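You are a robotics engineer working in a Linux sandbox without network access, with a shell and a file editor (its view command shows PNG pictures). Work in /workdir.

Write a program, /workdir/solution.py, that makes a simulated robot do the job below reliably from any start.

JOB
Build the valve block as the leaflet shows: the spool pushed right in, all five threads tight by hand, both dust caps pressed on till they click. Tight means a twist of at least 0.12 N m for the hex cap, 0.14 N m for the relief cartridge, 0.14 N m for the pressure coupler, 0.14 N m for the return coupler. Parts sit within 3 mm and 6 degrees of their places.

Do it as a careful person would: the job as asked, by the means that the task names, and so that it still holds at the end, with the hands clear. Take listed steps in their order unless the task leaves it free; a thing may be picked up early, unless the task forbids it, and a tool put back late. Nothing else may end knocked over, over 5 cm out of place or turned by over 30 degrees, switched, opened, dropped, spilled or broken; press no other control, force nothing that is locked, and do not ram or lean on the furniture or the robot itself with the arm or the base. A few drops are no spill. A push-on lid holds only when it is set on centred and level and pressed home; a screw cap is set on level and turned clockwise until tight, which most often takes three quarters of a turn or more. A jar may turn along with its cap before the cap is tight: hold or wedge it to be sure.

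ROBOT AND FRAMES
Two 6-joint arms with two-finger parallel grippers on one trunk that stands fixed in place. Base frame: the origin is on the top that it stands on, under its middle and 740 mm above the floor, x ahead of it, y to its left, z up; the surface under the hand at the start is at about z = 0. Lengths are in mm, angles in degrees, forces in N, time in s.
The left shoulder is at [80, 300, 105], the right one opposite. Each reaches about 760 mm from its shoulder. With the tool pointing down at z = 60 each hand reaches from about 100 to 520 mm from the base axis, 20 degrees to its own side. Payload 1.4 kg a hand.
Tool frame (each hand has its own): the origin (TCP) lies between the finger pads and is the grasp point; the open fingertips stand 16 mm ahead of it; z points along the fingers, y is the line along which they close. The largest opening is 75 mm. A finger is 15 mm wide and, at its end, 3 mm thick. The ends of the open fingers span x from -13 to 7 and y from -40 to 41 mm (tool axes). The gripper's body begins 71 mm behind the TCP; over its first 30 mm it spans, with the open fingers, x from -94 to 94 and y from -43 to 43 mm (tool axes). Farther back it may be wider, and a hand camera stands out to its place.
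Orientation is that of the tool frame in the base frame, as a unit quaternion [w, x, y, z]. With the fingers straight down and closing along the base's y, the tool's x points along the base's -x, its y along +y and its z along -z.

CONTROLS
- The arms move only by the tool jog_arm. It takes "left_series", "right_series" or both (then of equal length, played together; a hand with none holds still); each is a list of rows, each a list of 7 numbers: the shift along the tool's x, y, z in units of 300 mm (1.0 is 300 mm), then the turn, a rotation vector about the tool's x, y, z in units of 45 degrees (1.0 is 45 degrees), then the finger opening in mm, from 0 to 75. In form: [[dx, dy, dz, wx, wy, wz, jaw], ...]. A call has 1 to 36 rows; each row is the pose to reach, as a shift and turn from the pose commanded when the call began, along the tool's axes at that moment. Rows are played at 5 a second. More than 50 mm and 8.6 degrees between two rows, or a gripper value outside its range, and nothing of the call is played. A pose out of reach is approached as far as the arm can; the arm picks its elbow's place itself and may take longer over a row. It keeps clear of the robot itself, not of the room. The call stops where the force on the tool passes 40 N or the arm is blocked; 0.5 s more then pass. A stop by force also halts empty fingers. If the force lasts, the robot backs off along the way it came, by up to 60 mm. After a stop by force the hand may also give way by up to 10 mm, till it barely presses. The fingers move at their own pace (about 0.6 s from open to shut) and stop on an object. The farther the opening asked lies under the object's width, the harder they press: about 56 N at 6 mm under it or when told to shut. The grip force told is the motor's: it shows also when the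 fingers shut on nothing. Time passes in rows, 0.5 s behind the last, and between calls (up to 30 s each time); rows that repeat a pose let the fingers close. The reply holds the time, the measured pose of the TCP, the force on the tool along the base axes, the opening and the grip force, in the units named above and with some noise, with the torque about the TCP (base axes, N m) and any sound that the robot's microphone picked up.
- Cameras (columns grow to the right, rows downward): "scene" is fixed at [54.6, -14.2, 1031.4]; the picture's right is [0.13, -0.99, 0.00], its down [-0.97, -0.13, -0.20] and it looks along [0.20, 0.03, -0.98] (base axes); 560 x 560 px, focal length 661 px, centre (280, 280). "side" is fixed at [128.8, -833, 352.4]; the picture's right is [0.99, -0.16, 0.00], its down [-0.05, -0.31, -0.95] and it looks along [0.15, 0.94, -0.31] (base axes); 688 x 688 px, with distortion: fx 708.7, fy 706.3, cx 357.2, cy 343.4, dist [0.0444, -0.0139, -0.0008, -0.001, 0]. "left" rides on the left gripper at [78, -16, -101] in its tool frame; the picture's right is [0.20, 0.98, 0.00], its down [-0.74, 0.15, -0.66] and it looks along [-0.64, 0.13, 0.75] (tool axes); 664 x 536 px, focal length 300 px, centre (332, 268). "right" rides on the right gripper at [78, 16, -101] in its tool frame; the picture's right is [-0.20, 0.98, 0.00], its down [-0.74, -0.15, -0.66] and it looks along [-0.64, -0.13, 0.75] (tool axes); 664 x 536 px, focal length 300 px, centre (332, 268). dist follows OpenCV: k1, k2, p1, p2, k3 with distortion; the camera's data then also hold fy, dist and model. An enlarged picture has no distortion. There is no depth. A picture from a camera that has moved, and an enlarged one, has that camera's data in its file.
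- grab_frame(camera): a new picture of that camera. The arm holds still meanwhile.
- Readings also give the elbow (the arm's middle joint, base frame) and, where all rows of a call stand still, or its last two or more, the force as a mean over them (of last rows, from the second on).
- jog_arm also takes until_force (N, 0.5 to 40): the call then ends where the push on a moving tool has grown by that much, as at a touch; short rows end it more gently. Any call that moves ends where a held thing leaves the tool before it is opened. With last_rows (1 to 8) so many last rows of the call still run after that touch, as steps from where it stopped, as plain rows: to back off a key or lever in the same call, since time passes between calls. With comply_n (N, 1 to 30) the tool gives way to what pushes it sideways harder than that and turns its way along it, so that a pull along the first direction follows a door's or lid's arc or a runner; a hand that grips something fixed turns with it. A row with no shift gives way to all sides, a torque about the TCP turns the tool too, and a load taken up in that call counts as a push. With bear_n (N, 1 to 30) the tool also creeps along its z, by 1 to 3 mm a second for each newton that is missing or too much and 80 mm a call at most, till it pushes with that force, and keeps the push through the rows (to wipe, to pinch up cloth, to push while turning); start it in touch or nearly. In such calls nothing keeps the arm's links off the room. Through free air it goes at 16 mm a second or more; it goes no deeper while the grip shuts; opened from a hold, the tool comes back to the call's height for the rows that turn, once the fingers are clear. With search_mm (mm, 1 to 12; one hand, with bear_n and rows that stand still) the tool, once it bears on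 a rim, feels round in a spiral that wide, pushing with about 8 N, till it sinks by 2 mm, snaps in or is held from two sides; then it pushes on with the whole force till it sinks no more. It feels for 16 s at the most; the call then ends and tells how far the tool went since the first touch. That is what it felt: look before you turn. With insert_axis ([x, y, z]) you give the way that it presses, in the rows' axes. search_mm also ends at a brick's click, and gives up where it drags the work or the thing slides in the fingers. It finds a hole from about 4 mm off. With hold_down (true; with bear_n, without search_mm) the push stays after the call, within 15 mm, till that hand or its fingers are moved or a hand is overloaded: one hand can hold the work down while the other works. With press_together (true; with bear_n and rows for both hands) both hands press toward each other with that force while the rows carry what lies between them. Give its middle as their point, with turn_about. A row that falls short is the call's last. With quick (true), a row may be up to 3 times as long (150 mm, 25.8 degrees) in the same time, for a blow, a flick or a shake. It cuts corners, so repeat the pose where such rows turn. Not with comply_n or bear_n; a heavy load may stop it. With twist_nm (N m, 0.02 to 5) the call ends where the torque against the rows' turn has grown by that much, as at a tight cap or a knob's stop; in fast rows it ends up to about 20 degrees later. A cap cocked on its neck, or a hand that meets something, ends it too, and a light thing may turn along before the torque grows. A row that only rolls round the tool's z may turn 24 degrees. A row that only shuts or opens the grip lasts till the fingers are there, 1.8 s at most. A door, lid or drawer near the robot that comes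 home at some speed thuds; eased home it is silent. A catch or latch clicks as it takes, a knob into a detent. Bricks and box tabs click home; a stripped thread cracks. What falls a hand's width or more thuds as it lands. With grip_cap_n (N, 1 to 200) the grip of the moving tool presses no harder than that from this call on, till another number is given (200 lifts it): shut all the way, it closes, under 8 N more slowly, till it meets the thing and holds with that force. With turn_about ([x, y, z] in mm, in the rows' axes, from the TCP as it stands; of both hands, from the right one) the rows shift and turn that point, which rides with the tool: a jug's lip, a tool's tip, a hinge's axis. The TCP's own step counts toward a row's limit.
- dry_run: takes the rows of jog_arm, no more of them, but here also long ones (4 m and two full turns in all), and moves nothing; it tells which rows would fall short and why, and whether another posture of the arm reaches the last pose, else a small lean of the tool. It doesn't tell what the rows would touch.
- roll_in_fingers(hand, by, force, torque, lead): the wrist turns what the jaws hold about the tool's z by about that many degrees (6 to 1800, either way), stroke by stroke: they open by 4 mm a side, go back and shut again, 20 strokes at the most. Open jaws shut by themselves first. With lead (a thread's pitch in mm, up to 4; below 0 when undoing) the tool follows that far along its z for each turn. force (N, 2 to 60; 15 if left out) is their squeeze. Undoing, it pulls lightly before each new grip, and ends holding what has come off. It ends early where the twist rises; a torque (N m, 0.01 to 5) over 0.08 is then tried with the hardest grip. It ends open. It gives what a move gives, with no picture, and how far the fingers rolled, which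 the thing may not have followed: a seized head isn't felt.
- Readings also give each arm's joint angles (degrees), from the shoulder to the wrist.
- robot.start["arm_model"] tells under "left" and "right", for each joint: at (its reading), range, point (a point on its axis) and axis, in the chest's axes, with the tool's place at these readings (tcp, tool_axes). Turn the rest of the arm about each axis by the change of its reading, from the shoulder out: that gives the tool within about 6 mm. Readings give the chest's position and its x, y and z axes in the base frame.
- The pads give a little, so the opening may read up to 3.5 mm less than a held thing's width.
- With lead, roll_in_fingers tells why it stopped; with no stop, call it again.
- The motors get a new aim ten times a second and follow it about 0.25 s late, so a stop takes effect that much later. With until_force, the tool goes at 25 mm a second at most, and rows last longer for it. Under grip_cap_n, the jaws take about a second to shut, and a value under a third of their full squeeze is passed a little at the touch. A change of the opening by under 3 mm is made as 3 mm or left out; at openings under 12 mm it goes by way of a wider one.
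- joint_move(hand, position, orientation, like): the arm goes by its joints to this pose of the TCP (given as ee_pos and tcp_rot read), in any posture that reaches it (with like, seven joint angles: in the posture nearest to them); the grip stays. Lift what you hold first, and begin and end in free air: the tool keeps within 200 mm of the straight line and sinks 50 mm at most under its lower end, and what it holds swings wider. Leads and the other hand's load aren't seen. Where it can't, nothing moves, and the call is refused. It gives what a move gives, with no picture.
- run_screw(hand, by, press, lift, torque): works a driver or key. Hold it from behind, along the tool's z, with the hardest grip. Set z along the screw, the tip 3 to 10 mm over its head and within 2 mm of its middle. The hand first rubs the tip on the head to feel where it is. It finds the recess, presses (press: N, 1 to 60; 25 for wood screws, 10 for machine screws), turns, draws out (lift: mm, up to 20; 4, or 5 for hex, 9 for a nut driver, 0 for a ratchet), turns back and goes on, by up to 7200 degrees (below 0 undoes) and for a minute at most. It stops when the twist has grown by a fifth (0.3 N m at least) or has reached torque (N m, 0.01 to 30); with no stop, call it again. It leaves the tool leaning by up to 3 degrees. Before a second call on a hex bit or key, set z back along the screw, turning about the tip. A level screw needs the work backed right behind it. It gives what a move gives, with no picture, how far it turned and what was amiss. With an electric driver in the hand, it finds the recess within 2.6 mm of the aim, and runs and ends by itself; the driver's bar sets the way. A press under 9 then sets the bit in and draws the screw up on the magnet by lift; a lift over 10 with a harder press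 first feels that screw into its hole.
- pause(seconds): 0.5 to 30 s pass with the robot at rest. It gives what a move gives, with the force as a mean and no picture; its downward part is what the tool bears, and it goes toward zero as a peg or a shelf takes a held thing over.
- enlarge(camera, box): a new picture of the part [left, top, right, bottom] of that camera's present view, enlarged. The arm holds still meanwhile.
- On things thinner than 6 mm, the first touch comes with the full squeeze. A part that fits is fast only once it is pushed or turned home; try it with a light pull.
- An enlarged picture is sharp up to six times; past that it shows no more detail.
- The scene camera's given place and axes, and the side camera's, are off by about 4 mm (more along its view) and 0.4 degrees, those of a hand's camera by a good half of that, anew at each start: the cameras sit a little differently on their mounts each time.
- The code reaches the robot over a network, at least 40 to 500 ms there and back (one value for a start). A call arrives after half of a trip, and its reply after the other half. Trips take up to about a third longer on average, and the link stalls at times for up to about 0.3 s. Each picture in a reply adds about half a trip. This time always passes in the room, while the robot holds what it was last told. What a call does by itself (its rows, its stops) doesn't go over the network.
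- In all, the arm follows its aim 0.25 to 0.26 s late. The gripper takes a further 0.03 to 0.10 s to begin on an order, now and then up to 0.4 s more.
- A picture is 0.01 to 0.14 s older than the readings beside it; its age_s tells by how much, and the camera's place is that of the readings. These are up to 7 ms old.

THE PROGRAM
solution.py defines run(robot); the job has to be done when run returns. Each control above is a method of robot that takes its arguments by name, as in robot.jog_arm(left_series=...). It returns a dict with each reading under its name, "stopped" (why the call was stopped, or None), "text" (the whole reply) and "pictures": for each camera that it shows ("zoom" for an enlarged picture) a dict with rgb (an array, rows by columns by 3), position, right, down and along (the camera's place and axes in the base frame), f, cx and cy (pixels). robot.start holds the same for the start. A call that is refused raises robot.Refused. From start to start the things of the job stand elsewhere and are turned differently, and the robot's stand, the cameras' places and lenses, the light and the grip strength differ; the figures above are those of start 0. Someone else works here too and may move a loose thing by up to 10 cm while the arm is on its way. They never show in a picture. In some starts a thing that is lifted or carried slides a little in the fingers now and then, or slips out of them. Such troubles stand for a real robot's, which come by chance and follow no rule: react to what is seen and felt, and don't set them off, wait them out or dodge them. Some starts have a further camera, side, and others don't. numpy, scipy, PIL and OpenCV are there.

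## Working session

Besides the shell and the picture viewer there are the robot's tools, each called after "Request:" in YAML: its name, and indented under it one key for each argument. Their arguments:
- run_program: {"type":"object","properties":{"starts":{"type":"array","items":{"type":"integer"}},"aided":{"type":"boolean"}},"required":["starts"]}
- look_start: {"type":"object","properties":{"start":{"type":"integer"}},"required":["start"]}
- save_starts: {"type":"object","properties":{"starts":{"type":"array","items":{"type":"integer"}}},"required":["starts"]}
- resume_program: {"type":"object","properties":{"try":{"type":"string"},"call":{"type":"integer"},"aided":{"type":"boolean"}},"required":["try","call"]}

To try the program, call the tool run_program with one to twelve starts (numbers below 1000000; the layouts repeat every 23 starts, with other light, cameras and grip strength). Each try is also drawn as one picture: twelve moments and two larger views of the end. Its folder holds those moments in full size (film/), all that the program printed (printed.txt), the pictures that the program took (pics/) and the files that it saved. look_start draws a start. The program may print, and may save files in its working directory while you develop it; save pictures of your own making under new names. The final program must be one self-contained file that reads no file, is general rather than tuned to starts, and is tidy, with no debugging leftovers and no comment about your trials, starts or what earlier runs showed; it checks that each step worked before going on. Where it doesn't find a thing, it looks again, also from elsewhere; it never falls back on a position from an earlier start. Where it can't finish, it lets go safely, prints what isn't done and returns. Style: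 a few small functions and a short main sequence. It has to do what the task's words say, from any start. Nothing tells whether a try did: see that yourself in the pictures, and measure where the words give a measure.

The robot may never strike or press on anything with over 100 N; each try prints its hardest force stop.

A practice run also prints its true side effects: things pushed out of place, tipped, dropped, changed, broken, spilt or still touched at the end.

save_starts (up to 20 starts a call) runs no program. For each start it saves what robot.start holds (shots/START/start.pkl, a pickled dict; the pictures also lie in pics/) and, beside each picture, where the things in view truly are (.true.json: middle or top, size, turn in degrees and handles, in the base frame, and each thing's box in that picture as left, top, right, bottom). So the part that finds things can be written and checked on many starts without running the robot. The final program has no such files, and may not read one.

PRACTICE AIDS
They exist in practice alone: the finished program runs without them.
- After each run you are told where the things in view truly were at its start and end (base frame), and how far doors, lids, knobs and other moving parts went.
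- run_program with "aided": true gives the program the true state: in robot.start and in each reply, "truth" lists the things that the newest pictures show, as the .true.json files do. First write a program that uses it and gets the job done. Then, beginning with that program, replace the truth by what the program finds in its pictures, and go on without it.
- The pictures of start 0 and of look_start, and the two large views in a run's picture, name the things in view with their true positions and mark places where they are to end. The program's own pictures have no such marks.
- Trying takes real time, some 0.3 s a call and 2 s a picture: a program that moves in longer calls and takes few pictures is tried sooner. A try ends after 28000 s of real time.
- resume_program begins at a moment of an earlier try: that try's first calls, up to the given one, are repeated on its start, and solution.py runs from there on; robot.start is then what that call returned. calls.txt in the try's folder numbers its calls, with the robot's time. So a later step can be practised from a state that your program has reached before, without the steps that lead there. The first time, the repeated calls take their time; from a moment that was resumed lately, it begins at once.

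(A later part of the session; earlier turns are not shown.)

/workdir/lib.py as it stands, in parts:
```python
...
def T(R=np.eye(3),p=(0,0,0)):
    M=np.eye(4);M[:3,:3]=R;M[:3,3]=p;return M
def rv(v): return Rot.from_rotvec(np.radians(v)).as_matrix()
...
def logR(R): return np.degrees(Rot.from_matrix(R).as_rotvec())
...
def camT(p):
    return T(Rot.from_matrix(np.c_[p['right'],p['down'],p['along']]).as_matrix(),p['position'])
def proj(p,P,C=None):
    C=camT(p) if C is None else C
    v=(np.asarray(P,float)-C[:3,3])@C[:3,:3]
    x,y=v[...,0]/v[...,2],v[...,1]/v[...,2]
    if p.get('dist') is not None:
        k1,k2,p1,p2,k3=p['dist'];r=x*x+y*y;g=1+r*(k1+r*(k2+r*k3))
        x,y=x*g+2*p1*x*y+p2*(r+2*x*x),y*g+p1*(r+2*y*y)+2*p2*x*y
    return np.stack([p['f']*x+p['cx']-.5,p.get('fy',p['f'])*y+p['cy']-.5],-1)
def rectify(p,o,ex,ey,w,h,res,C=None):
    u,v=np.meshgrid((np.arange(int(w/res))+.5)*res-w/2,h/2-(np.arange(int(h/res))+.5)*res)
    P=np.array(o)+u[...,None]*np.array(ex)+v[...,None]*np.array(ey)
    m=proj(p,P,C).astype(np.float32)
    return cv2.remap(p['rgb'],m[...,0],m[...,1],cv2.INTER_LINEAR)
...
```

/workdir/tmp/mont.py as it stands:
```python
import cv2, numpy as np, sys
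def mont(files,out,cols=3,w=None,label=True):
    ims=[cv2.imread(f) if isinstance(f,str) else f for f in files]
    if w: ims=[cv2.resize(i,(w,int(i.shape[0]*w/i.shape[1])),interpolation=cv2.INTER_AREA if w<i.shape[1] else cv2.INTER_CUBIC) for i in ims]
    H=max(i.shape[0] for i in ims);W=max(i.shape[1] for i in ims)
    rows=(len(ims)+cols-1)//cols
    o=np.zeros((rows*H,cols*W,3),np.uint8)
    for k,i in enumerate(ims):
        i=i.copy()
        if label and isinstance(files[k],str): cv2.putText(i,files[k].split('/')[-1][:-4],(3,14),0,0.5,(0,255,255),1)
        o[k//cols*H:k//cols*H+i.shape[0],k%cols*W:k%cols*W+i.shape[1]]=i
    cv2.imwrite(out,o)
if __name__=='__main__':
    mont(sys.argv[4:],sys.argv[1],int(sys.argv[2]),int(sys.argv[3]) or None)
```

Request:
run_program:
  starts: [0,1,3,13]
  aided: true

```text
start 0: the program ran to its end; ended at 124 s after 68 calls; force stops 0; side effects: none; picture: runs/005_start0/film.png
truly, at the start (base frame, mm): poppet middle [389.0, 129.0, 9.0], turned -5.0 degrees; poppet spring middle [403.0, 54.0, 8.0], turned 37.0 degrees; poppet middle [198.0, -43.0, 9.0], turned -176.0 degrees; poppet spring middle [195.0, 34.0, 7.0], turned 87.0 degrees; control spool middle [225.0, -218.0, 23.0], turned 180.0 degrees; hex cap middle [325.0, 252.0, 18.0], turned -90.0 degrees; hex cap middle [380.0, 198.0, 10.0], turned 44.0 degrees; relief cartridge middle [140.0, 18.0, 13.0], turned 26.0 degrees; pressure coupler middle [280.0, -345.0, 12.0], turned 114.0 degrees; return coupler middle [409.0, -194.0, 14.0], turned -2.0 degrees; dust cap middle [174.0, 306.0, 9.0], turned 26.0 degrees; dust cap middle [222.0, 357.0, 11.0], turned 74.0 degrees; valve block middle [275.0, 30.0, 34.0], turned -90.0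 degrees; leaflet middle [597.0, 7.0, 133.0], turned -72.0 degrees; seal box middle [703.0, 445.0, 30.0], turned -100.0 degrees; carton middle [695.0, -480.0, 55.0], turned -89.0 degrees
truly, at the end (base frame, mm): poppet middle [389.0, 129.0, 9.0], turned -5.0 degrees; poppet spring middle [403.0, 54.0, 8.0], turned 37.0 degrees; poppet middle [198.0, -43.0, 9.0], turned -176.0 degrees; poppet spring middle [195.0, 34.0, 7.0], turned 87.0 degrees; control spool middle [225.0, -218.0, 23.0], turned 180.0 degrees; hex cap middle [325.0, 252.0, 18.0], turned -90.0 degrees; hex cap middle [380.0, 198.0, 10.0], turned 44.0 degrees; relief cartridge middle [140.0, 18.0, 13.0], turned 26.0 degrees; pressure coupler middle [280.0, -345.0, 12.0], turned 114.0 degrees; return coupler middle [409.0, -194.0, 14.0], turned -2.0 degrees; dust cap middle [174.0, 306.0, 9.0], turned 26.0 degrees; dust cap middle [222.0, 357.0, 11.0], turned 74.0 degrees; valve block middle [275.0, 30.0, 34.0], turned -90.0 degrees; leaflet middle [597.0, 7.0, 133.0], turned -72.0 degrees; seal box middle [703.0, 445.0, 30.0], turned -100.0 degrees; carton middle [695.0, -480.0, 55.0], turned -89.0 degrees
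left 1 [-0.42  0.32 -0.3  -0.35  0.12 -0.37] 3.6
left 2 [-0.33  0.4  -0.44  0.46 -0.5   0.08] 8.2
left 3 [-0.18 -0.31  0.38 -0.46 -0.36 -0.38] 10.7
left 4 [ 0.36 -1.    1.12  0.07  0.56  0.77] 13.1
left 5 [ 0.3  -0.67 -0.09 -0.24 -0.16 -0.34] 16.9
left 6 [ 0.36  0.77 -0.68  0.04  0.07  0.34] 18.9
left 7 [-0.23 -0.48 -0.08 -0.38 -0.42  0.12] 23.7
left 8 [ 0.29 -0.14 -0.06  0.4   0.25 -0.03] 28.9
left 9 [ 0.25  0.17  0.29 -0.18  0.41 -0.08] 31.1
left 10 [-0.11 -0.41  0.52 -0.23 -0.28  0.58] 36.3
left 11 [ 0.6   0.46 -0.51 -0.37  0.53  0.49] 38.9
left 12 [ 0.26 -0.48 -0.14  0.35  0.54 -0.58] 45.3
left 13 [-0.08 -0.34  0.25 -0.12 -0.3   0.34] 51.7
left 14 [ 0.1   0.53 -0.62  0.57 -0.   -0.21] 56.8
left 15 [-0.35 -0.38  0.42 -0.3  -0.14  0.15] 61.9
left 16 [ 0.06  0.52 -0.67  0.51 -0.19  0.11] 64.0
right 1 [-0.16  0.54 -0.1   0.22  0.31  0.44] 71.1
right 2 [ 0.23  0.79 -0.62  0.4   0.23 -0.29] 73.4
right 3 [ 0.16  0.29 -0.29  0.25 -0.43 -0.28] 76.2
right 4 [-0.29 -0.79  0.95 -0.56 -0.28 -0.25] 79.7
right 5 [ 0.    0.78 -0.59  0.51  0.71 -0.27] 82.4
right 6 [-0.14 -0.39  0.29  0.16 -0.27  0.09] 85.5
right 7 [-0.12  0.29  0.35 -0.38 -0.55 -0.4 ] 87.6
right 8 [ 0.34  0.29  0.22 -0.19  0.36  0.34] 90.3
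right 9 [-0.36  0.61 -0.24 -0.2  -0.11  0.07] 95.1
right 10 [ 0.09 -0.4  -0.58  0.36 -0.42 -0.31] 99.2
right 11 [ 0.11 -0.74  0.56 -0.3   0.53  0.14] 101.5
right 12 [-0.12  0.52 -0.08 -0.01 -0.08  0.5 ] 106.4
right 13 [ 0.15  0.72 -0.42 -0.19  0.24  0.17] 109.0
right 14 [ 0.27  0.34 -0.26  0.06  0.28  0.36] 111.6
right 15 [-0.19 -0.49  0.63 -0.41 -0.42 -0.39] 116.3
right 16 [-0.16  0.26  0.03 -0.14 -0.29 -0.39] 119.3
taken dict_keys(['stopped', 'text', 'taken', 'truth', 'pictures'])

start 1: the program ran to its end; ended at 144 s after 68 calls; force stops 0; side effects: none; picture: runs/005_start1/film.png
truly, at the start (base frame, mm): poppet middle [139.0, -38.0, 9.0], turned 157.0 degrees; poppet spring middle [406.0, 174.0, 8.0], turned -120.0 degrees; poppet middle [138.0, -124.0, 9.0], turned -49.0 degrees; poppet spring middle [181.0, 1.0, 8.0], turned -114.0 degrees; control spool middle [225.0, -218.0, 23.0], turned 180.0 degrees; hex cap middle [394.0, 304.0, 10.0], turned 140.0 degrees; hex cap middle [383.0, 58.0, 10.0], turned -27.0 degrees; relief cartridge middle [376.0, -343.0, 13.0], turned 173.0 degrees; pressure coupler middle [379.0, -12.0, 12.0], turned 165.0 degrees; return coupler middle [394.0, -116.0, 14.0], turned -156.0 degrees; dust cap middle [147.0, 377.0, 9.0], turned -38.0 degrees; dust cap middle [398.0, 238.0, 11.0], turned -40.0 degrees; valve block middle [275.0, 30.0, 34.0], turned -90.0 degrees; leaflet middle [577.0, -21.0, 133.0], turned -98.0 degrees; seal box middle [703.0, 445.0, 30.0], turned -100.0 degrees; carton middle [695.0, -480.0, 55.0], turned -89.0 degrees
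truly, at the end (base frame, mm): poppet middle [139.0, -38.0, 9.0], turned 157.0 degrees; poppet spring middle [406.0, 174.0, 8.0], turned -120.0 degrees; poppet middle [138.0, -124.0, 9.0], turned -49.0 degrees; poppet spring middle [181.0, 1.0, 8.0], turned -114.0 degrees; control spool middle [225.0, -218.0, 23.0], turned 180.0 degrees; hex cap middle [394.0, 304.0, 10.0], turned 140.0 degrees; hex cap middle [383.0, 58.0, 10.0], turned -27.0 degrees; relief cartridge middle [376.0, -343.0, 13.0], turned 173.0 degrees; pressure coupler middle [379.0, -12.0, 12.0], turned 165.0 degrees; return coupler middle [394.0, -116.0, 14.0], turned -156.0 degrees; dust cap middle [147.0, 377.0, 9.0], turned -38.0 degrees; dust cap middle [398.0, 238.0, 11.0], turned -40.0 degrees; valve block middle [275.0, 30.0, 34.0], turned -90.0 degrees; leaflet middle [577.0, -21.0, 133.0], turned -98.0 degrees; carton middle [695.0, -480.0, 55.0], turned -89.0 degrees
left 1 [ 0.36  0.65 -1.12  0.43  0.22 -0.08] 3.9
left 2 [ 0.07  0.59 -0.32  0.34  0.1   0.59] 9.2
left 3 [-0.38  0.51  0.28 -0.38 -0.46 -0.57] 11.7
left 4 [ 0.17  0.19 -0.93  0.24  0.36  0.48] 14.2
left 5 [ 0.19 -0.44 -0.41 -0.15 -0.26 -0.45] 18.1
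left 6 [ 0.45  0.1   0.2  -0.07  0.07  0.64] 20.7
left 7 [-0.24 -0.01  0.77 -0.61 -0.42  0.21] 25.7
left 8 [ 0.07 -0.71  0.7  -0.11  0.05 -0.35] 31.1
left 9 [ 0.23  0.81 -0.85  0.61  0.41 -0.3 ] 33.6
left 10 [-0.21 -0.43  0.06  0.04 -0.38  0.19] 39.4
left 11 [ 0.28  0.13 -0.26 -0.3   0.32  0.28] 42.5
left 12 [ 0.32 -0.43 -0.06  0.03  0.34 -0.21] 49.4
left 13 [-0.08 -0.36  0.41 -0.05 -0.3   0.44] 56.3
left 14 [ 0.08  0.37 -0.55  0.67 -0.01 -0.33] 61.2
left 15 [-0.27 -0.41  0.38 -0.53 -0.14  0.24] 66.6
left 16 [-0.15  0.8  -0.74  0.59 -0.19 -0.5 ] 68.7
right 1 [-0.17  0.54  0.03 -0.01  0.31  0.23] 76.4
right 2 [ 0.43  0.39 -0.18  0.16  0.83 -0.2 ] 79.0
right 3 [ 0.26 -0.03  0.18  0.1  -0.33 -0.18] 82.0
right 4 [-0.08 -0.84  1.02 -0.59 -0.08 -0.05] 85.9
right 5 [ 0.32  0.23  0.07 -0.53  0.5   0.35] 89.2
right 6 [-0.13 -0.84  0.97 -0.08 -0.07  0.59] 92.8
right 7 [-0.11  0.54  0.83 -0.51 -0.35 -0.39] 95.3
right 8 [-0.07  0.86 -0.72  0.37  0.15  0.02] 98.4
right 9 [-0.46  0.4  -0.32 -0.32  0.08  0.07] 103.2
right 10 [ 0.08 -0.23 -0.41  0.22 -0.42 -0.53] 108.1
right 11 [ 0.21 -0.49 -0.15  0.15  0.33  0.13] 110.6
right 12 [-0.11  0.63 -0.48  0.38 -0.58  0.5 ] 115.8
right 13 [ 0.17  0.73 -0.51  0.1   0.13  0.19] 118.4
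right 14 [ 0.2   0.64 -0.75  0.33  0.27  0.28] 121.2
right 15 [ 0.01 -0.43  0.42 -0.36  0.08  0.09] 126.2
right 16 [-0.14  0.11 -0.09  0.14 -0.18 -0.38] 129.3
taken dict_keys(['stopped', 'text', 'taken', 'truth', 'pictures'])

start 3: the program ran to its end; ended at 153 s after 68 calls; force stops 0; side effects: none; picture: runs/005_start3/film.png
truly, at the start (base frame, mm): poppet middle [157.0, 141.0, 9.0], turned 149.0 degrees; poppet spring middle [378.0, 108.0, 8.0], turned 127.0 degrees; poppet middle [222.0, -75.0, 9.0], turned 118.0 degrees; poppet spring middle [277.0, -73.0, 7.0], turned 169.0 degrees; control spool middle [225.0, -218.0, 23.0], turned 180.0 degrees; hex cap middle [376.0, 282.0, 10.0], turned 86.0 degrees; hex cap middle [375.0, 152.0, 10.0], turned -173.0 degrees; relief cartridge middle [127.0, 1.0, 13.0], turned -80.0 degrees; pressure coupler middle [276.0, -212.0, 12.0], turned -24.0 degrees; return coupler middle [412.0, -93.0, 14.0], turned 21.0 degrees; dust cap middle [204.0, 335.0, 9.0], turned 66.0 degrees; dust cap middle [145.0, 280.0, 11.0], turned -72.0 degrees; leaflet middle [590.0, 79.0, 133.0], turned -87.0 degrees; valve block middle [275.0, 30.0, 34.0], turned -90.0 degrees; seal box middle [703.0, 445.0, 30.0], turned -100.0 degrees; carton middle [695.0, -480.0, 55.0], turned -89.0 degrees
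truly, at the end (base frame, mm): poppet middle [157.0, 141.0, 9.0], turned 149.0 degrees; poppet spring middle [378.0, 108.0, 8.0], turned 127.0 degrees; poppet middle [222.0, -75.0, 9.0], turned 118.0 degrees; poppet spring middle [277.0, -73.0, 7.0], turned 169.0 degrees; control spool middle [225.0, -218.0, 23.0], turned 180.0 degrees; hex cap middle [376.0, 282.0, 10.0], turned 86.0 degrees; hex cap middle [375.0, 152.0, 10.0], turned -173.0 degrees; relief cartridge middle [127.0, 1.0, 13.0], turned -80.0 degrees; pressure coupler middle [276.0, -212.0, 12.0], turned -24.0 degrees; return coupler middle [412.0, -93.0, 14.0], turned 21.0 degrees; dust cap middle [204.0, 335.0, 9.0], turned 66.0 degrees; dust cap middle [145.0, 280.0, 11.0], turned -72.0 degrees; leaflet middle [590.0, 79.0, 133.0], turned -87.0 degrees; valve block middle [275.0, 30.0, 34.0], turned -90.0 degrees; seal box middle [703.0, 445.0, 30.0], turned -100.0 degrees; carton middle [695.0, -480.0, 55.0], turned -89.0 degrees
left 1 [ 0.06  1.14 -1.09  0.03  0.12 -0.07] 3.9
left 2 [-0.17  0.49 -0.51  0.63 -0.21  0.16] 9.2
left 3 [-0.2   0.17  1.03 -0.59 -0.36 -0.38] 12.2
left 4 [-0.26 -1.01  0.77 -0.26  0.06 -0.14] 15.1
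left 5 [ 0.19 -0.55 -0.18 -0.16 -0.26 -0.34] 19.2
left 6 [ 0.14  0.39 -0.07 -0.08  0.07  0.24] 21.6
left 7 [-0.36  0.41 -0.34 -0.01 -0.61 -0.01] 26.9
left 8 [ 0.27 -0.32  0.13  0.18  0.35 -0.24] 32.8
left 9 [ 0.13  0.61 -0.23  0.31  0.31 -0.39] 35.3
left 10 [-0.24 -0.43  0.37 -0.06 -0.28  0.36] 41.2
left 11 [ 0.04  0.56 -0.28 -0.19  0.52 -0.05] 44.5
left 12 [ 0.23 -0.33 -0.27  0.04  0.34 -0.19] 51.6
left 13 [-0.21 -0.46  0.51 -0.15 -0.3   0.52] 58.6
left 14 [ 0.48  0.65 -0.82  0.65  0.29 -0.12] 63.6
left 15 [-0.1  -0.48  0.55 -0.22 -0.14  0.42] 69.1
left 16 [-0.38  0.41 -0.44  0.29 -0.29 -0.63] 71.6
right 1 [-0.07  1.09 -1.15  0.81  0.51  0.33] 79.4
right 2 [ 0.22  0.75 -0.45  0.39  0.43 -0.6 ] 81.9
right 3 [-0.13  0.23 -0.17  0.3  -0.42 -0.67] 85.5
right 4 [-0.18 -0.79  0.66 -0.47 -0.18 -0.34] 89.2
right 5 [ 0.03  0.67 -0.49  0.38  0.5  -0.13] 92.7
right 6 [-0.43 -0.38  0.61  0.14 -0.47  0.1 ] 96.0
right 7 [-0.22  0.69  0.48 -0.3  -0.45 -0.39] 98.7
right 8 [ 0.13  0.61 -0.38  0.39  0.26  0.13] 101.9
right 9 [-0.27  0.66 -0.68  0.09 -0.12  0.06] 107.4
right 10 [ 0.28 -0.47 -0.28  0.14 -0.12 -0.43] 112.1
right 11 [ 0.31 -0.73  0.67 -0.62  0.33  0.23] 114.7
right 12 [-0.22  0.89 -0.56  0.3  -0.58  0.39] 119.5
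right 13 [ 0.26  0.78 -0.47 -0.19  0.23  0.38] 122.7
right 14 [ 0.4   0.9  -0.52 -0.05  0.37  0.19] 125.3
right 15 [-0.2  -0.58  0.35 -0.34 -0.02 -0.41] 130.4
right 16 [-0.44  0.35 -0.23  0.14 -0.38 -0.58] 133.9
taken dict_keys(['stopped', 'text', 'taken', 'truth', 'pictures'])

start 13: the program ran to its end; ended at 122 s after 68 calls; force stops 0; side effects: none; picture: runs/005_start13/film.png
truly, at the start (base frame, mm): poppet middle [339.0, 133.0, 9.0], turned 144.0 degrees; poppet spring middle [355.0, 411.0, 8.0], turned 99.0 degrees; poppet middle [172.0, 15.0, 9.0], turned -168.0 degrees; poppet spring middle [423.0, 109.0, 8.0], turned 107.0 degrees; control spool middle [225.0, -218.0, 23.0], turned 180.0 degrees; hex cap middle [395.0, 217.0, 10.0], turned 30.0 degrees; hex cap middle [406.0, 160.0, 10.0], turned -148.0 degrees; relief cartridge middle [276.0, -217.0, 13.0], turned 160.0 degrees; pressure coupler middle [404.0, -149.0, 12.0], turned -1.0 degrees; return coupler middle [413.0, -67.0, 14.0], turned -8.0 degrees; dust cap middle [141.0, 283.0, 9.0], turned -2.0 degrees; dust cap middle [461.0, 221.0, 11.0], turned -122.0 degrees; valve block middle [275.0, 30.0, 34.0], turned -90.0 degrees; leaflet middle [582.0, -40.0, 133.0], turned -96.0 degrees; seal box middle [703.0, 445.0, 30.0], turned -100.0 degrees; carton middle [695.0, -480.0, 55.0], turned -89.0 degrees
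truly, at the end (base frame, mm): poppet middle [339.0, 133.0, 9.0], turned 144.0 degrees; poppet spring middle [355.0, 411.0, 8.0], turned 99.0 degrees; poppet middle [172.0, 15.0, 9.0], turned -168.0 degrees; poppet spring middle [423.0, 109.0, 8.0], turned 107.0 degrees; control spool middle [225.0, -218.0, 23.0], turned 180.0 degrees; hex cap middle [395.0, 217.0, 10.0], turned 30.0 degrees; hex cap middle [406.0, 160.0, 10.0], turned -148.0 degrees; relief cartridge middle [276.0, -217.0, 13.0], turned 160.0 degrees; pressure coupler middle [404.0, -149.0, 12.0], turned -1.0 degrees; return coupler middle [413.0, -67.0, 14.0], turned -8.0 degrees; dust cap middle [141.0, 283.0, 9.0], turned -2.0 degrees; dust cap middle [461.0, 221.0, 11.0], turned -122.0 degrees; valve block middle [275.0, 30.0, 34.0], turned -90.0 degrees; leaflet middle [582.0, -40.0, 133.0], turned -96.0 degrees; seal box middle [703.0, 445.0, 30.0], turned -100.0 degrees; carton middle [695.0, -480.0, 55.0], turned -89.0 degrees
left 1 [-0.07  0.61 -0.69  0.04  0.02 -0.21] 3.4
left 2 [-0.09  0.49 -0.44  0.35 -0.09  0.43] 8.0
left 3 [-0.33  0.42  0.35 -0.24 -0.66 -0.32] 10.4
left 4 [ 0.2  -0.73  0.67 -0.76  0.46  0.31] 12.6
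left 5 [ 0.34 -0.39  0.04  0.14 -0.26 -0.1 ] 16.1
left 6 [ 0.4   0.55 -0.35  0.13  0.06  0.49] 18.0
left 7 [-0.2   0.62 -0.28  0.02 -0.33  0.35] 22.9
left 8 [ 0.23 -0.35  0.25  0.19  0.15 -0.39] 28.1
left 9 [ 0.29  0.66 -0.49  0.3   0.51 -0.04] 30.1
left 10 [-0.18 -0.32  0.14 -0.14 -0.28  0.42] 34.9
left 11 [ 0.24  0.54 -0.59 -0.09  0.33  0.14] 37.8
left 12 [ 0.19 -0.29 -0.22  0.32  0.33 -0.53] 44.8
left 13 [-0.04 -0.45  0.57 -0.23 -0.2   0.28] 51.0
left 14 [ 0.17  0.14 -0.23  0.17  0.32 -0.35] 56.1
left 15 [-0.12 -0.29  0.33  0.09 -0.34  0.29] 61.4
left 16 [-0.2   0.42 -0.38  0.4  -0.39 -0.35] 63.3
right 1 [-0.05  0.39 -0.03  0.18  0.21  0.24] 70.6
right 2 [ 0.14  0.94 -0.95  0.77  0.33 -0.29] 72.8
right 3 [ 0.26  0.02 -0.14 -0.04 -0.14 -0.3 ] 75.6
right 4 [-0.17 -0.58  0.35 -0.09 -0.18 -0.15] 79.1
right 5 [ 0.    0.49 -0.19  0.08  0.3   0.01] 81.6
right 6 [-0.23 -0.48  0.61  0.02 -0.27  0.08] 84.6
right 7 [-0.1   0.01  0.26 -0.11 -0.35 -0.39] 86.9
right 8 [ 0.14  0.42 -0.09  0.38  0.16  0.13] 89.8
right 9 [-0.23  0.25  0.01 -0.52 -0.11  0.18] 94.6
right 10 [ 0.3  -0.57 -0.3   0.14 -0.21 -0.42] 98.6
right 11 [ 0.32 -1.14  1.41 -0.57  0.43  0.43] 100.9
right 12 [-0.19  0.58 -0.22  0.17 -0.38  0.41] 106.1
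right 13 [ 0.29  0.67 -0.05 -0.32  0.43  0.2 ] 108.3
right 14 [ 0.21  0.58 -0.6   0.44  0.47  0.18] 110.9
right 15 [-0.18 -0.68  0.58 -0.38 -0.12 -0.2 ] 115.5
right 16 [-0.23  0.48 -0.49 -0.24 -0.18 -0.38] 118.6
taken dict_keys(['stopped', 'text', 'taken', 'truth', 'pictures'])
```

```bash
cd /workdir; ls runs; tail -n 30 runs/00[5-8]*/printed.txt | cut -c1-200 | head -50
```

```text
003_start7
004_start0
005_start0
005_start1
005_start13
005_start3
==> runs/005_start0/printed.txt <==
left 4 [ 0.36 -1.    1.12  0.07  0.56  0.77] 13.1
left 5 [ 0.3  -0.67 -0.09 -0.24 -0.16 -0.34] 16.9
left 6 [ 0.36  0.77 -0.68  0.04  0.07  0.34] 18.9
left 7 [-0.23 -0.48 -0.08 -0.38 -0.42  0.12] 23.7
left 8 [ 0.29 -0.14 -0.06  0.4   0.25 -0.03] 28.9
left 9 [ 0.25  0.17  0.29 -0.18  0.41 -0.08] 31.1
left 10 [-0.11 -0.41  0.52 -0.23 -0.28  0.58] 36.3
left 11 [ 0.6   0.46 -0.51 -0.37  0.53  0.49] 38.9
left 12 [ 0.26 -0.48 -0.14  0.35  0.54 -0.58] 45.3
left 13 [-0.08 -0.34  0.25 -0.12 -0.3   0.34] 51.7
left 14 [ 0.1   0.53 -0.62  0.57 -0.   -0.21] 56.8
left 15 [-0.35 -0.38  0.42 -0.3  -0.14  0.15] 61.9
left 16 [ 0.06  0.52 -0.67  0.51 -0.19  0.11] 64.0
right 1 [-0.16  0.54 -0.1   0.22  0.31  0.44] 71.1
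right 2 [ 0.23  0.79 -0.62  0.4   0.23 -0.29] 73.4
right 3 [ 0.16  0.29 -0.29  0.25 -0.43 -0.28] 76.2
right 4 [-0.29 -0.79  0.95 -0.56 -0.28 -0.25] 79.7
right 5 [ 0.    0.78 -0.59  0.51  0.71 -0.27] 82.4
right 6 [-0.14 -0.39  0.29  0.16 -0.27  0.09] 85.5
right 7 [-0.12  0.29  0.35 -0.38 -0.55 -0.4 ] 87.6
right 8 [ 0.34  0.29  0.22 -0.19  0.36  0.34] 90.3
right 9 [-0.36  0.61 -0.24 -0.2  -0.11  0.07] 95.1
right 10 [ 0.09 -0.4  -0.58  0.36 -0.42 -0.31] 99.2
right 11 [ 0.11 -0.74  0.56 -0.3   0.53  0.14] 101.5
right 12 [-0.12  0.52 -0.08 -0.01 -0.08  0.5 ] 106.4
right 13 [ 0.15  0.72 -0.42 -0.19  0.24  0.17] 109.0
right 14 [ 0.27  0.34 -0.26  0.06  0.28  0.36] 111.6
right 15 [-0.19 -0.49  0.63 -0.41 -0.42 -0.39] 116.3
right 16 [-0.16  0.26  0.03 -0.14 -0.29 -0.39] 119.3
taken dict_keys(['stopped', 'text', 'taken', 'truth', 'pictures'])

==> runs/005_start1/printed.txt <==
left 4 [ 0.17  0.19 -0.93  0.24  0.36  0.48] 14.2
left 5 [ 0.19 -0.44 -0.41 -0.15 -0.26 -0.45] 18.1
left 6 [ 0.45  0.1   0.2  -0.07  0.07  0.64] 20.7
left 7 [-0.24 -0.01  0.77 -0.61 -0.42  0.21] 25.7
left 8 [ 0.07 -0.71  0.7  -0.11  0.05 -0.35] 31.1
left 9 [ 0.23  0.81 -0.85  0.61  0.41 -0.3 ] 33.6
left 10 [-0.21 -0.43  0.06  0.04 -0.38  0.19] 39.4
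left 11 [ 0.28  0.13 -0.26 -0.3   0.32  0.28] 42.5
left 12 [ 0.32 -0.43 -0.06  0.03  0.34 -0.21] 49.4
left 13 [-0.08 -0.36  0.41 -0.05 -0.3   0.44] 56.3
left 14 [ 0.08  0.37 -0.55  0.67 -0.01 -0.33] 61.2
left 15 [-0.27 -0.41  0.38 -0.53 -0.14  0.24] 66.6
left 16 [-0.15  0.8  -0.74  0.59 -0.19 -0.5 ] 68.7
right 1 [-0.17  0.54  0.03 -0.01  0.31  0.23] 76.4
right 2 [ 0.43  0.39 -0.18  0.16  0.83 -0.2 ] 79.0
right 3 [ 0.26 -0.03  0.18  0.1  -0.33 -0.18] 82.0
right 4 [-0.08 -0.84  1.02 -0.59 -0.08 -0.05] 85.9
```

```bash
cd /workdir; python3 tmp/mont.py tmp/a.png 4 480 $(ls runs/005_start0/pics/*left.png | sed -n 2,13p)
```

```text
(no output)
```

View /workdir/tmp/a.png

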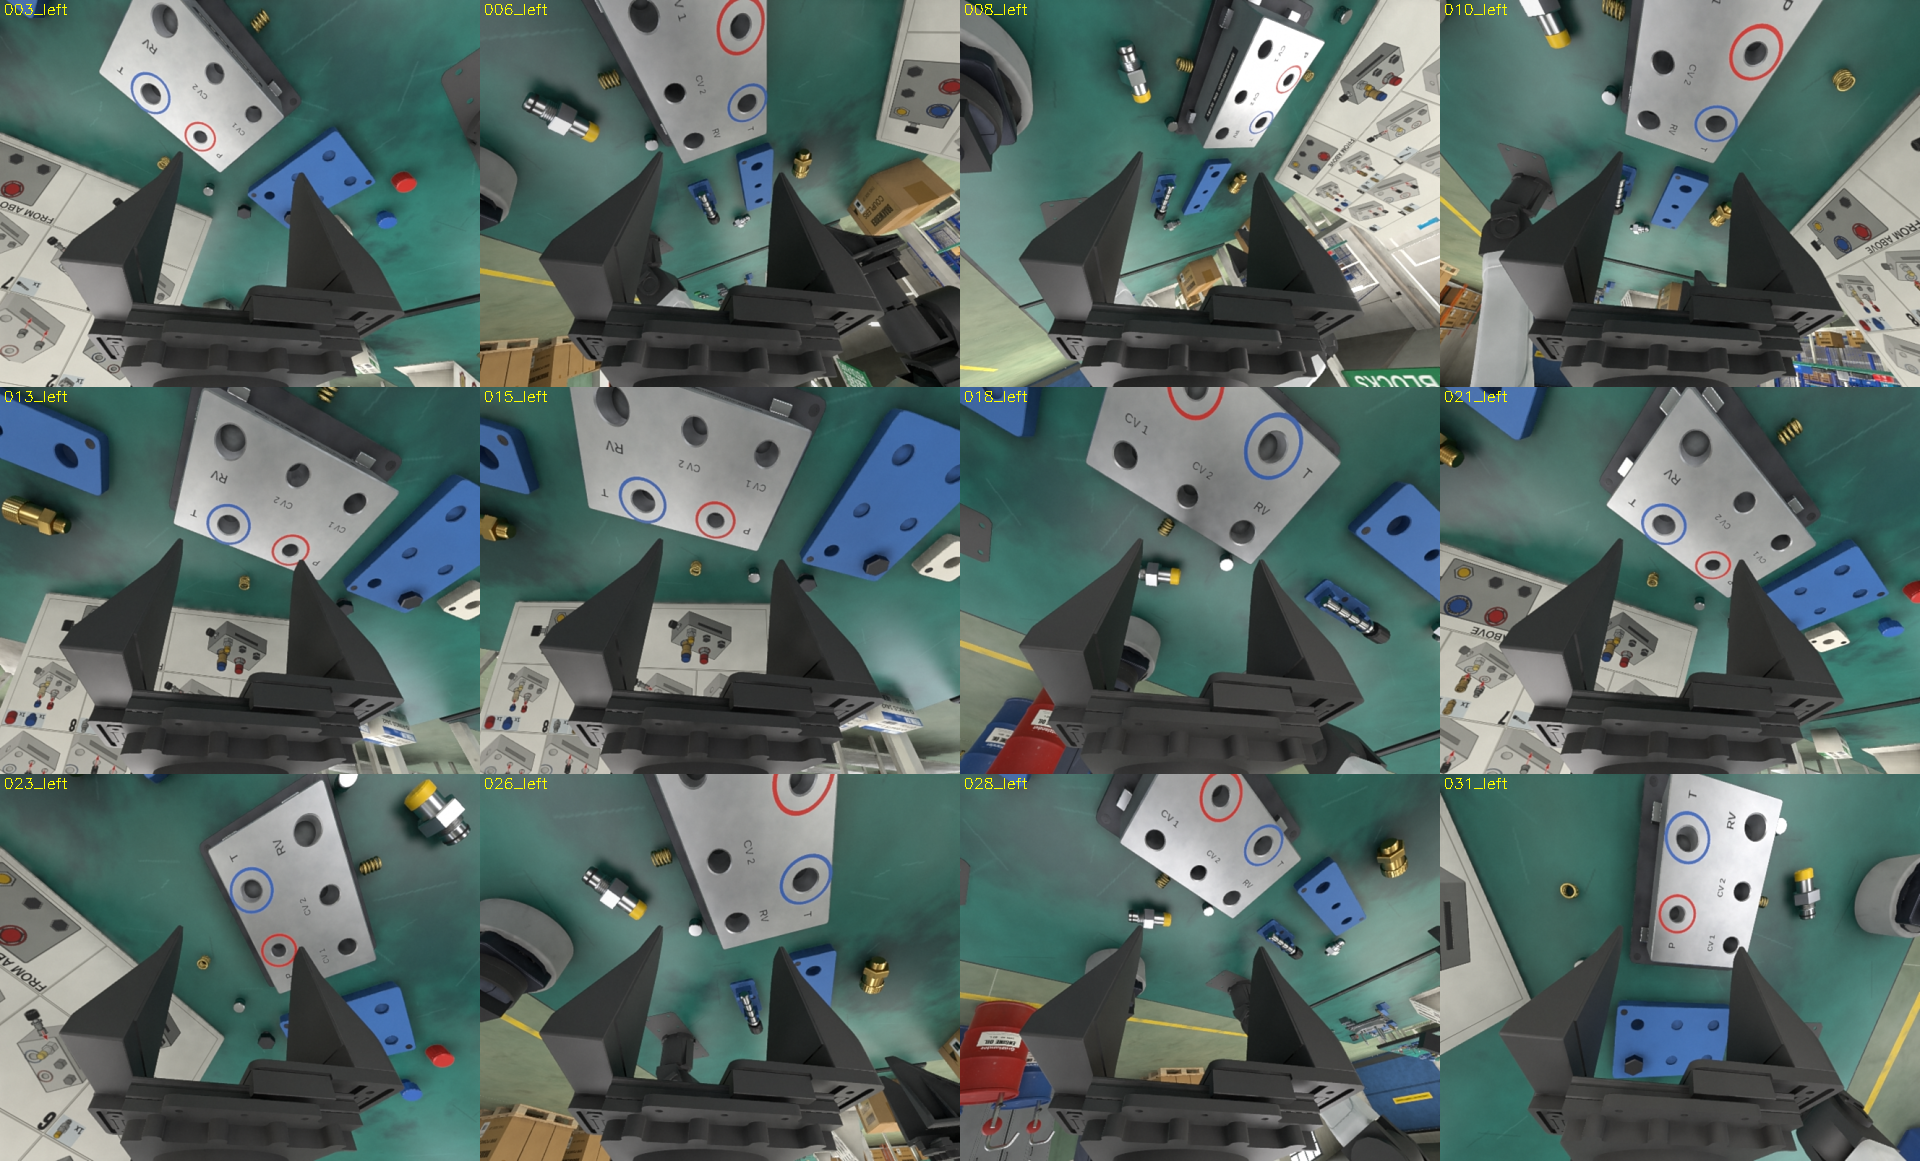

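```bash
cd /workdir; cat > blockfit.py <<'E'
from lib import *
from scipy.optimize import least_squares
from scipy import ndimage as ndi
# block frame: x to the spool end, y to the P/T row, z up, origin in the middle of the top
HOLES={'P':(-30,29,7.75),'T':(30,29,9.8),'CV1':(-52,-28,8.85),'CV2':(-2,-28,8.85),'RV':(50,-28,10.9)}
RINGS={'P':(14.6,16.9),'T':(16.7,19.0)}
def circle(x,y,r,n,z=0):
    a=np.arange(n)*2*np.pi/n;N=np.c_[np.cos(a),np.sin(a),0*a]
    return N*r+[x,y,z],N
def model(HOLES=HOLES,RINGS=RINGS,size=(74.6,47.6)):
    P=[];N=[];ch=[];tag=[]
    def add(p,n,c,t): P.append(p);N.append(n);ch.extend([c]*len(p));tag.extend([t]*len(p))
    for k,(x,y,r) in HOLES.items(): add(*circle(x,y,r-.3,32,-.3),0,k)
    for c,(k,(a,b)) in enumerate(RINGS.items()):
        x,y,_=HOLES[k];p,n=circle(x,y,a,48);add(p,n,c+1,k+'i');p,n=circle(x,y,b,48);add(p,-n,c+1,k+'o')
    for s in(-1,1):
        t=np.linspace(-70,70,36);add(np.c_[t,0*t+s*size[1],0*t],np.tile([0,-s,0],(36,1)),0,'y%d'%s)
        t=np.linspace(-43,43,24);add(np.c_[0*t+s*size[0],t,0*t],np.tile([-s,0,0],(24,1)),0,'x%d'%s)
    return np.vstack(P),np.vstack(N).astype(float),np.array(ch),np.array(tag)
def channels(rgb):
    f=cv2.GaussianBlur(rgb.astype(np.float32),(0,0),.7);r,g,b=f[...,0],f[...,1],f[...,2]
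    return [f.min(2),(r-g),(b-r)]
def coarse(p,B):
    C=np.linalg.inv(B)@camT(p)
    im=rectify(p,(0,0,0),(1,0,0),(0,1,0),300,260,1,C)
    ok=rectify(dict(p,rgb=np.full(p['rgb'].shape,255,np.uint8)),(0,0,0),(1,0,0),(0,1,0),300,260,1,C)[...,0]>200
    f=im.astype(np.float32);s=f.sum(2)+40
    red=np.clip((f[...,0]-f[...,1])/s,0,.15)/.15;blue=np.clip((f[...,2]-f[...,1])/s,0,.1)/.1
    g=np.log(f.min(2)+20);best=(-9,)
    for a in range(-9,10,3):
      for sc in (.93,1,1.07):
        t=np.zeros((3,130,180),np.float32);R=rv([0,0,a])[:2,:2]*sc
        def pt(x,y): v=R@[x,y];return (int((v[0]+90)*8),int((65-v[1])*8))
        for k,(x,y,r) in HOLES.items():
            cv2.circle(t[0],pt(x,y),int(r*8*1.41*sc),1,-1,8,3);cv2.circle(t[0],pt(x,y),int(r*8*sc),-1,-1,8,3)
        for c,(k,(r0,r1)) in enumerate(RINGS.items()):
            x,y,_=HOLES[k];cv2.circle(t[c+1],pt(x,y),int((r0+r1)*4*sc),-.4,12,8,3);cv2.circle(t[c+1],pt(x,y),int((r0+r1)*4*sc),1,4,8,3)
        gg=(g-cv2.GaussianBlur(g*ok,(0,0),8)/(cv2.GaussianBlur(ok*1.,(0,0),8)+1e-3)).astype(np.float32)*ok
        S=sum(cv2.matchTemplate((i*ok).astype(np.float32),k,cv2.TM_CCORR) for i,k in zip((gg,red*2,blue*2),t))
        _,m,_,l=cv2.minMaxLoc(S)
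        if m>best[0]: best=(m,a,l[0]+90-150,130-(l[1]+65),sc)
    m,a,x,y,sc=best
    C=np.linalg.inv(T(rv([0,0,a]),(x,y,0)))@C
    C[:3,3]/=sc
    return C,m
def search(p,chs,C,P,N,ch,reach):
    u=proj(p,P,C);t=np.cross(N,[0,0,1]);d=proj(p,P+t*.1,C)-u;n=np.c_[d[:,1],-d[:,0]];n/=np.linalg.norm(n,axis=1)[:,None]
    n*=np.sign(((proj(p,P+N*.1,C)-u)*n).sum(1))[:,None]
    s=np.arange(-reach-1,reach+1.01,.5);xy=(u[:,None]+s[None,:,None]*n[:,None]).astype(np.float32)
    V=np.zeros(xy.shape[:2],np.float32)
    for c,im in enumerate(chs):
        if (ch==c).any(): V[ch==c]=cv2.remap(im,xy[ch==c,:,0],xy[ch==c,:,1],cv2.INTER_LINEAR,borderMode=cv2.BORDER_REPLICATE)
    G=V[:,2:]-V[:,:-2];k=G[:,1:-1].argmax(1)+1;i=np.arange(len(k))
    a,b,c=G[i,k-1],G[i,k],G[i,k+1];off=s[k+1]+.25*np.clip((a-c)/(a-2*b+c-1e-6),-1,1)
    H,W=p['rgb'].shape[:2]
    ok=(b>4)&(b>=a)&(b>=c)&(u[:,0]>3)&(u[:,0]<W-4)&(u[:,1]>3)&(u[:,1]<H-4)
    return u+off[:,None]*n,n,ok
def fit(p,C,M=None):
    P,N,ch,tag=M or model();chs=channels(p['rgb'])
    for reach in (12,8,5,3,2,2):
        e,n,ok=search(p,chs,C,P,N,ch,reach)
        def f(x): return ((proj(p,P[ok],T(rv(x[3:]),x[:3])@C)-e[ok])*n[ok]).sum(1)
        o=least_squares(f,np.zeros(6),loss='cauchy',f_scale=reach/5,max_nfev=15)
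        C=T(rv(o.x[3:]),o.x[:3])@C
    return C,o,(e,n,ok)
if __name__=='__main__':
    import sys
    out={}
    for s in (0,1,3,13):
        d=pickle.load(open(f'runs/005_start{s}/log.pkl','rb'));B=T(rv([0,0,-90]),d['B']);ims=[]
        for l in d['log']:
            p=l['p'];C,m=coarse(p,B);C,o,E=fit(p,C);good=(np.abs(o.fun)<.7).sum()
            Ct=B@C;Cr=camT(p)
            print(s,l['side'],int(m),good,len(o.fun),np.round(np.median(np.abs(o.fun)),2),np.round(Ct[:3,3]-Cr[:3,3],1),np.round(logR(Ct[:3,:3]@Cr[:3,:3].T),2)) if s==0 else 0
            l['C']=C;l['good']=good;l['J']=o.jac;l['E']=E
        out[s]=d
    pickle.dump(out,open('tmp/cal.pkl','wb'))
E
time python3 blockfit.py
```

```text
0 left 1685 375 456 0.27 [-9.1 -5.   3.8] [-3.23 -2.32  1.04]
0 left 1793 304 397 0.29 [-15.1  -3.2  -3.5] [-3.4  -0.43  0.6 ]
0 left 1690 359 471 0.42 [-21.5  -4.6  -7.8] [-3.64  1.41  0.64]
0 left 1937 314 401 0.31 [-14.1  -3.8  -5. ] [-3.21 -1.24  0.74]
0 left 1982 338 432 0.23 [-12.6  -5.7   0.5] [-3.59 -2.06  0.63]
0 left 1801 356 417 0.27 [-12.2  -6.6  -1.3] [-3.06 -2.54  0.96]
0 left 1598 260 370 0.35 [-13.1   0.4  -4.7] [-3.76  0.34  1.42]
0 left 1979 320 440 0.34 [-11.6  -5.6   3.1] [-3.57 -2.07  0.54]
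0 left 2149 355 461 0.36 [-9.6 -2.   6.1] [-2.86 -2.29  0.6 ]
0 left 1670 275 342 0.29 [-15.7  -1.6  -6.4] [-3.52 -0.44  1.12]
0 left 1983 336 430 0.31 [-12.3  -2.4   0.5] [-3.37 -0.97  0.58]
0 left 2051 370 457 0.26 [-7.4  2.4  8.8] [-2.54 -2.75  0.73]
0 left 1486 248 307 0.3 [-16.3  -1.2  -6.4] [-3.69 -0.36  1.16]
0 left 1618 397 471 0.36 [-13.4  -4.5   7.6] [-3.45 -1.21 -0.15]
0 left 2044 316 415 0.31 [-11.8  -0.9  -0.3] [-3.47 -0.1   0.98]
0 left 1328 224 291 0.25 [-15.6  -0.   -3.3] [-3.76 -0.08  0.94]
0 right 1908 281 410 0.42 [-1.   0.6  1.6] [-0.88 -3.12  2.17]
0 right 1913 255 368 0.41 [-1.3 -0.2 -1.1] [-0.62 -3.88  1.8 ]
0 right 1722 215 448 0.74 [-2.5 -0.6 -6.6] [-1.32 -3.14  1.58]
0 right 1803 348 438 0.32 [-10.4   4.2   1. ] [-0.43 -2.4   3.05]
0 right 2045 303 404 0.37 [-9.4  8.6  3.7] [-1.19 -3.05  3.14]
0 right 2015 355 405 0.27 [-9.1  2.5 -0.2] [-0.91 -2.37  2.62]
0 right 1796 326 470 0.47 [-7.4  4.3  0. ] [-0.95 -1.4   2.71]
0 right 1857 284 460 0.53 [-3.9 -1.1 -1.2] [-0.8  -1.79  2.79]
0 right 1926 246 451 0.57 [7.5 4.7 5. ] [-0.4  -1.4   2.33]
0 right 1802 349 401 0.3 [-8.7 -0.5 -1.4] [-1.42 -2.46  2.46]
0 right 1935 360 415 0.26 [-9.3  0.9 -1.6] [-1.06 -2.81  2.74]
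0 right 1905 306 442 0.37 [-0.6  7.   7.6] [-0.86 -2.23  2.63]
0 right 2029 326 463 0.35 [-1.8 10.8  7.1] [-0.28 -1.77  3.16]
0 right 1846 286 376 0.37 [1.8 7.5 7.4] [ 0.01 -3.03  2.84]
0 right 1779 306 470 0.45 [ 0.  -0.3  0.2] [-0.76 -1.58  2.3 ]
0 right 1675 326 457 0.46 [-5.8  3.8  2.7] [-0.89 -1.41  2.42]
real	0m47.381s
user	0m46.244s
sys	0m1.133s
```

```bash
cd /workdir; cat > tmp/bundle.py <<'E'
import sys;sys.path.insert(0,'/workdir')
from blockfit import *
np.set_printoptions(precision=2,suppress=True,linewidth=200)
D=pickle.load(open('tmp/cal.pkl','rb'))
L=[l for d in D.values() for l in d['log']]
x0=np.array([v for k in HOLES for v in HOLES[k]]+[v for k in RINGS for v in RINGS[k]]+[74.6,47.6,0,0,0],float)
def build(x):
    H={k:x[3*i:3*i+3] for i,k in enumerate(HOLES)};R={k:x[15+2*i:17+2*i] for i,k in enumerate(RINGS)}
    return model(H,R,x[19:21])
x=x0.copy()
for it in range(3):
    M=build(x);dM=[(build(x+np.eye(len(x))[i]*.01)[0]-M[0])/.01 for i in range(21)]
    A=np.zeros((len(x),len(x)));b=np.zeros(len(x));med=[];res={}
    for l in L:
        p=dict(l['p']);p['f']*=1+x[21]/100;p['cx']+=x[22];p['cy']+=x[23]
        C=l['C'];e,n,ok=search(p,channels(p['rgb']),C,*M[:3],2)
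        def f(v,P=M[0],p=p): return ((proj(p,P[ok],T(rv(v[3:]),v[:3])@C)-e[ok])*n[ok]).sum(1)
        o=least_squares(f,np.zeros(6),loss='cauchy',f_scale=.3);v=o.x;r=f(v);l['C']=T(rv(v[3:]),v[:3])@C
        Jp=np.array([(f(v+np.eye(6)[i]*.001)-r)/.001 for i in range(6)]).T
        Jx=[(f(v,M[0]+d*.01)-r)/.01 for d in dM]+[(f(v,M[0],dict(p,f=p['f']*1.0001))-r)/.01,n[ok,0],n[ok,1]]
        Jx=np.array(Jx).T;w=1/(1+(r/.3)**2)
        Jx=Jx-Jp@np.linalg.solve(Jp.T@(w[:,None]*Jp),Jp.T@(w[:,None]*Jx))
        A+=Jx.T@(w[:,None]*Jx);b+=Jx.T@(w*r);med.append(np.median(np.abs(r)))
        for t in set(M[3]): res.setdefault(t,[]).extend(r[M[3][ok]==t])
    prior=np.ones(len(x))*1e-1;prior[19:21]=1e6;prior[21:]=1e6 if it<9 else 1
    x-=1.5*np.linalg.solve(A+np.diag(prior),b)
    print(np.median(med),x)
print({t:(round(np.median(v),2),round(np.median(np.abs(v)),2)) for t,v in res.items()})
prior[21:]=1;print(-np.linalg.solve(A+np.diag(prior),b))
pickle.dump(D,open('tmp/cal2.pkl','wb'))
E
time python3 tmp/bundle.py
```

```text
0.33681021929482174 [-30.06  29.05   7.58  30.15  29.04   9.72 -52.02 -27.94   8.62  -2.02 -28.02   8.61  49.95 -27.98  10.73  14.44  17.02  16.46  19.02  74.6   47.6    0.    -0.    -0.  ]
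0.22281951915233872 [-30.02  29.1    7.49  30.15  29.07   9.66 -52.01 -27.9    8.44  -2.05 -28.     8.45  49.87 -27.95  10.62  14.45  17.01  16.46  19.01  74.6   47.6    0.    -0.    -0.  ]
0.2268753025996254 [-29.99  29.15   7.43  30.15  29.11   9.62 -51.99 -27.88   8.32  -2.06 -27.95   8.35  49.84 -27.92  10.53  14.44  17.    16.45  19.    74.6   47.6    0.    -0.    -0.  ]
{np.str_('P'): (np.float64(0.36), np.float64(0.69)), np.str_('CV1'): (np.float64(0.29), np.float64(0.43)), np.str_('x1'): (np.float64(0.01), np.float64(0.16)), np.str_('y-1'): (np.float64(0.09), np.float64(0.19)), np.str_('x-1'): (np.float64(-0.02), np.float64(0.21)), np.str_('RV'): (np.float64(0.27), np.float64(0.46)), np.str_('Po'): (np.float64(0.03), np.float64(0.16)), np.str_('To'): (np.float64(0.02), np.float64(0.15)), np.str_('T'): (np.float64(0.32), np.float64(0.64)), np.str_('CV2'): (np.float64(0.23), np.float64(0.4)), np.str_('y1'): (np.float64(0.03), np.float64(0.28)), np.str_('Ti'): (np.float64(0.05), np.float64(0.17)), np.str_('Pi'): (np.float64(0.06), np.float64(0.18))}
[ 0.02  0.04 -0.05 -0.01  0.03 -0.03  0.01  0.02 -0.08 -0.01  0.04 -0.07 -0.02  0.02 -0.06 -0.01 -0.01 -0.01 -0.01 -0.    0.    0.15 -0.12  0.25]
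real	0m13.971s
user	0m12.923s
sys	0m1.208s
```

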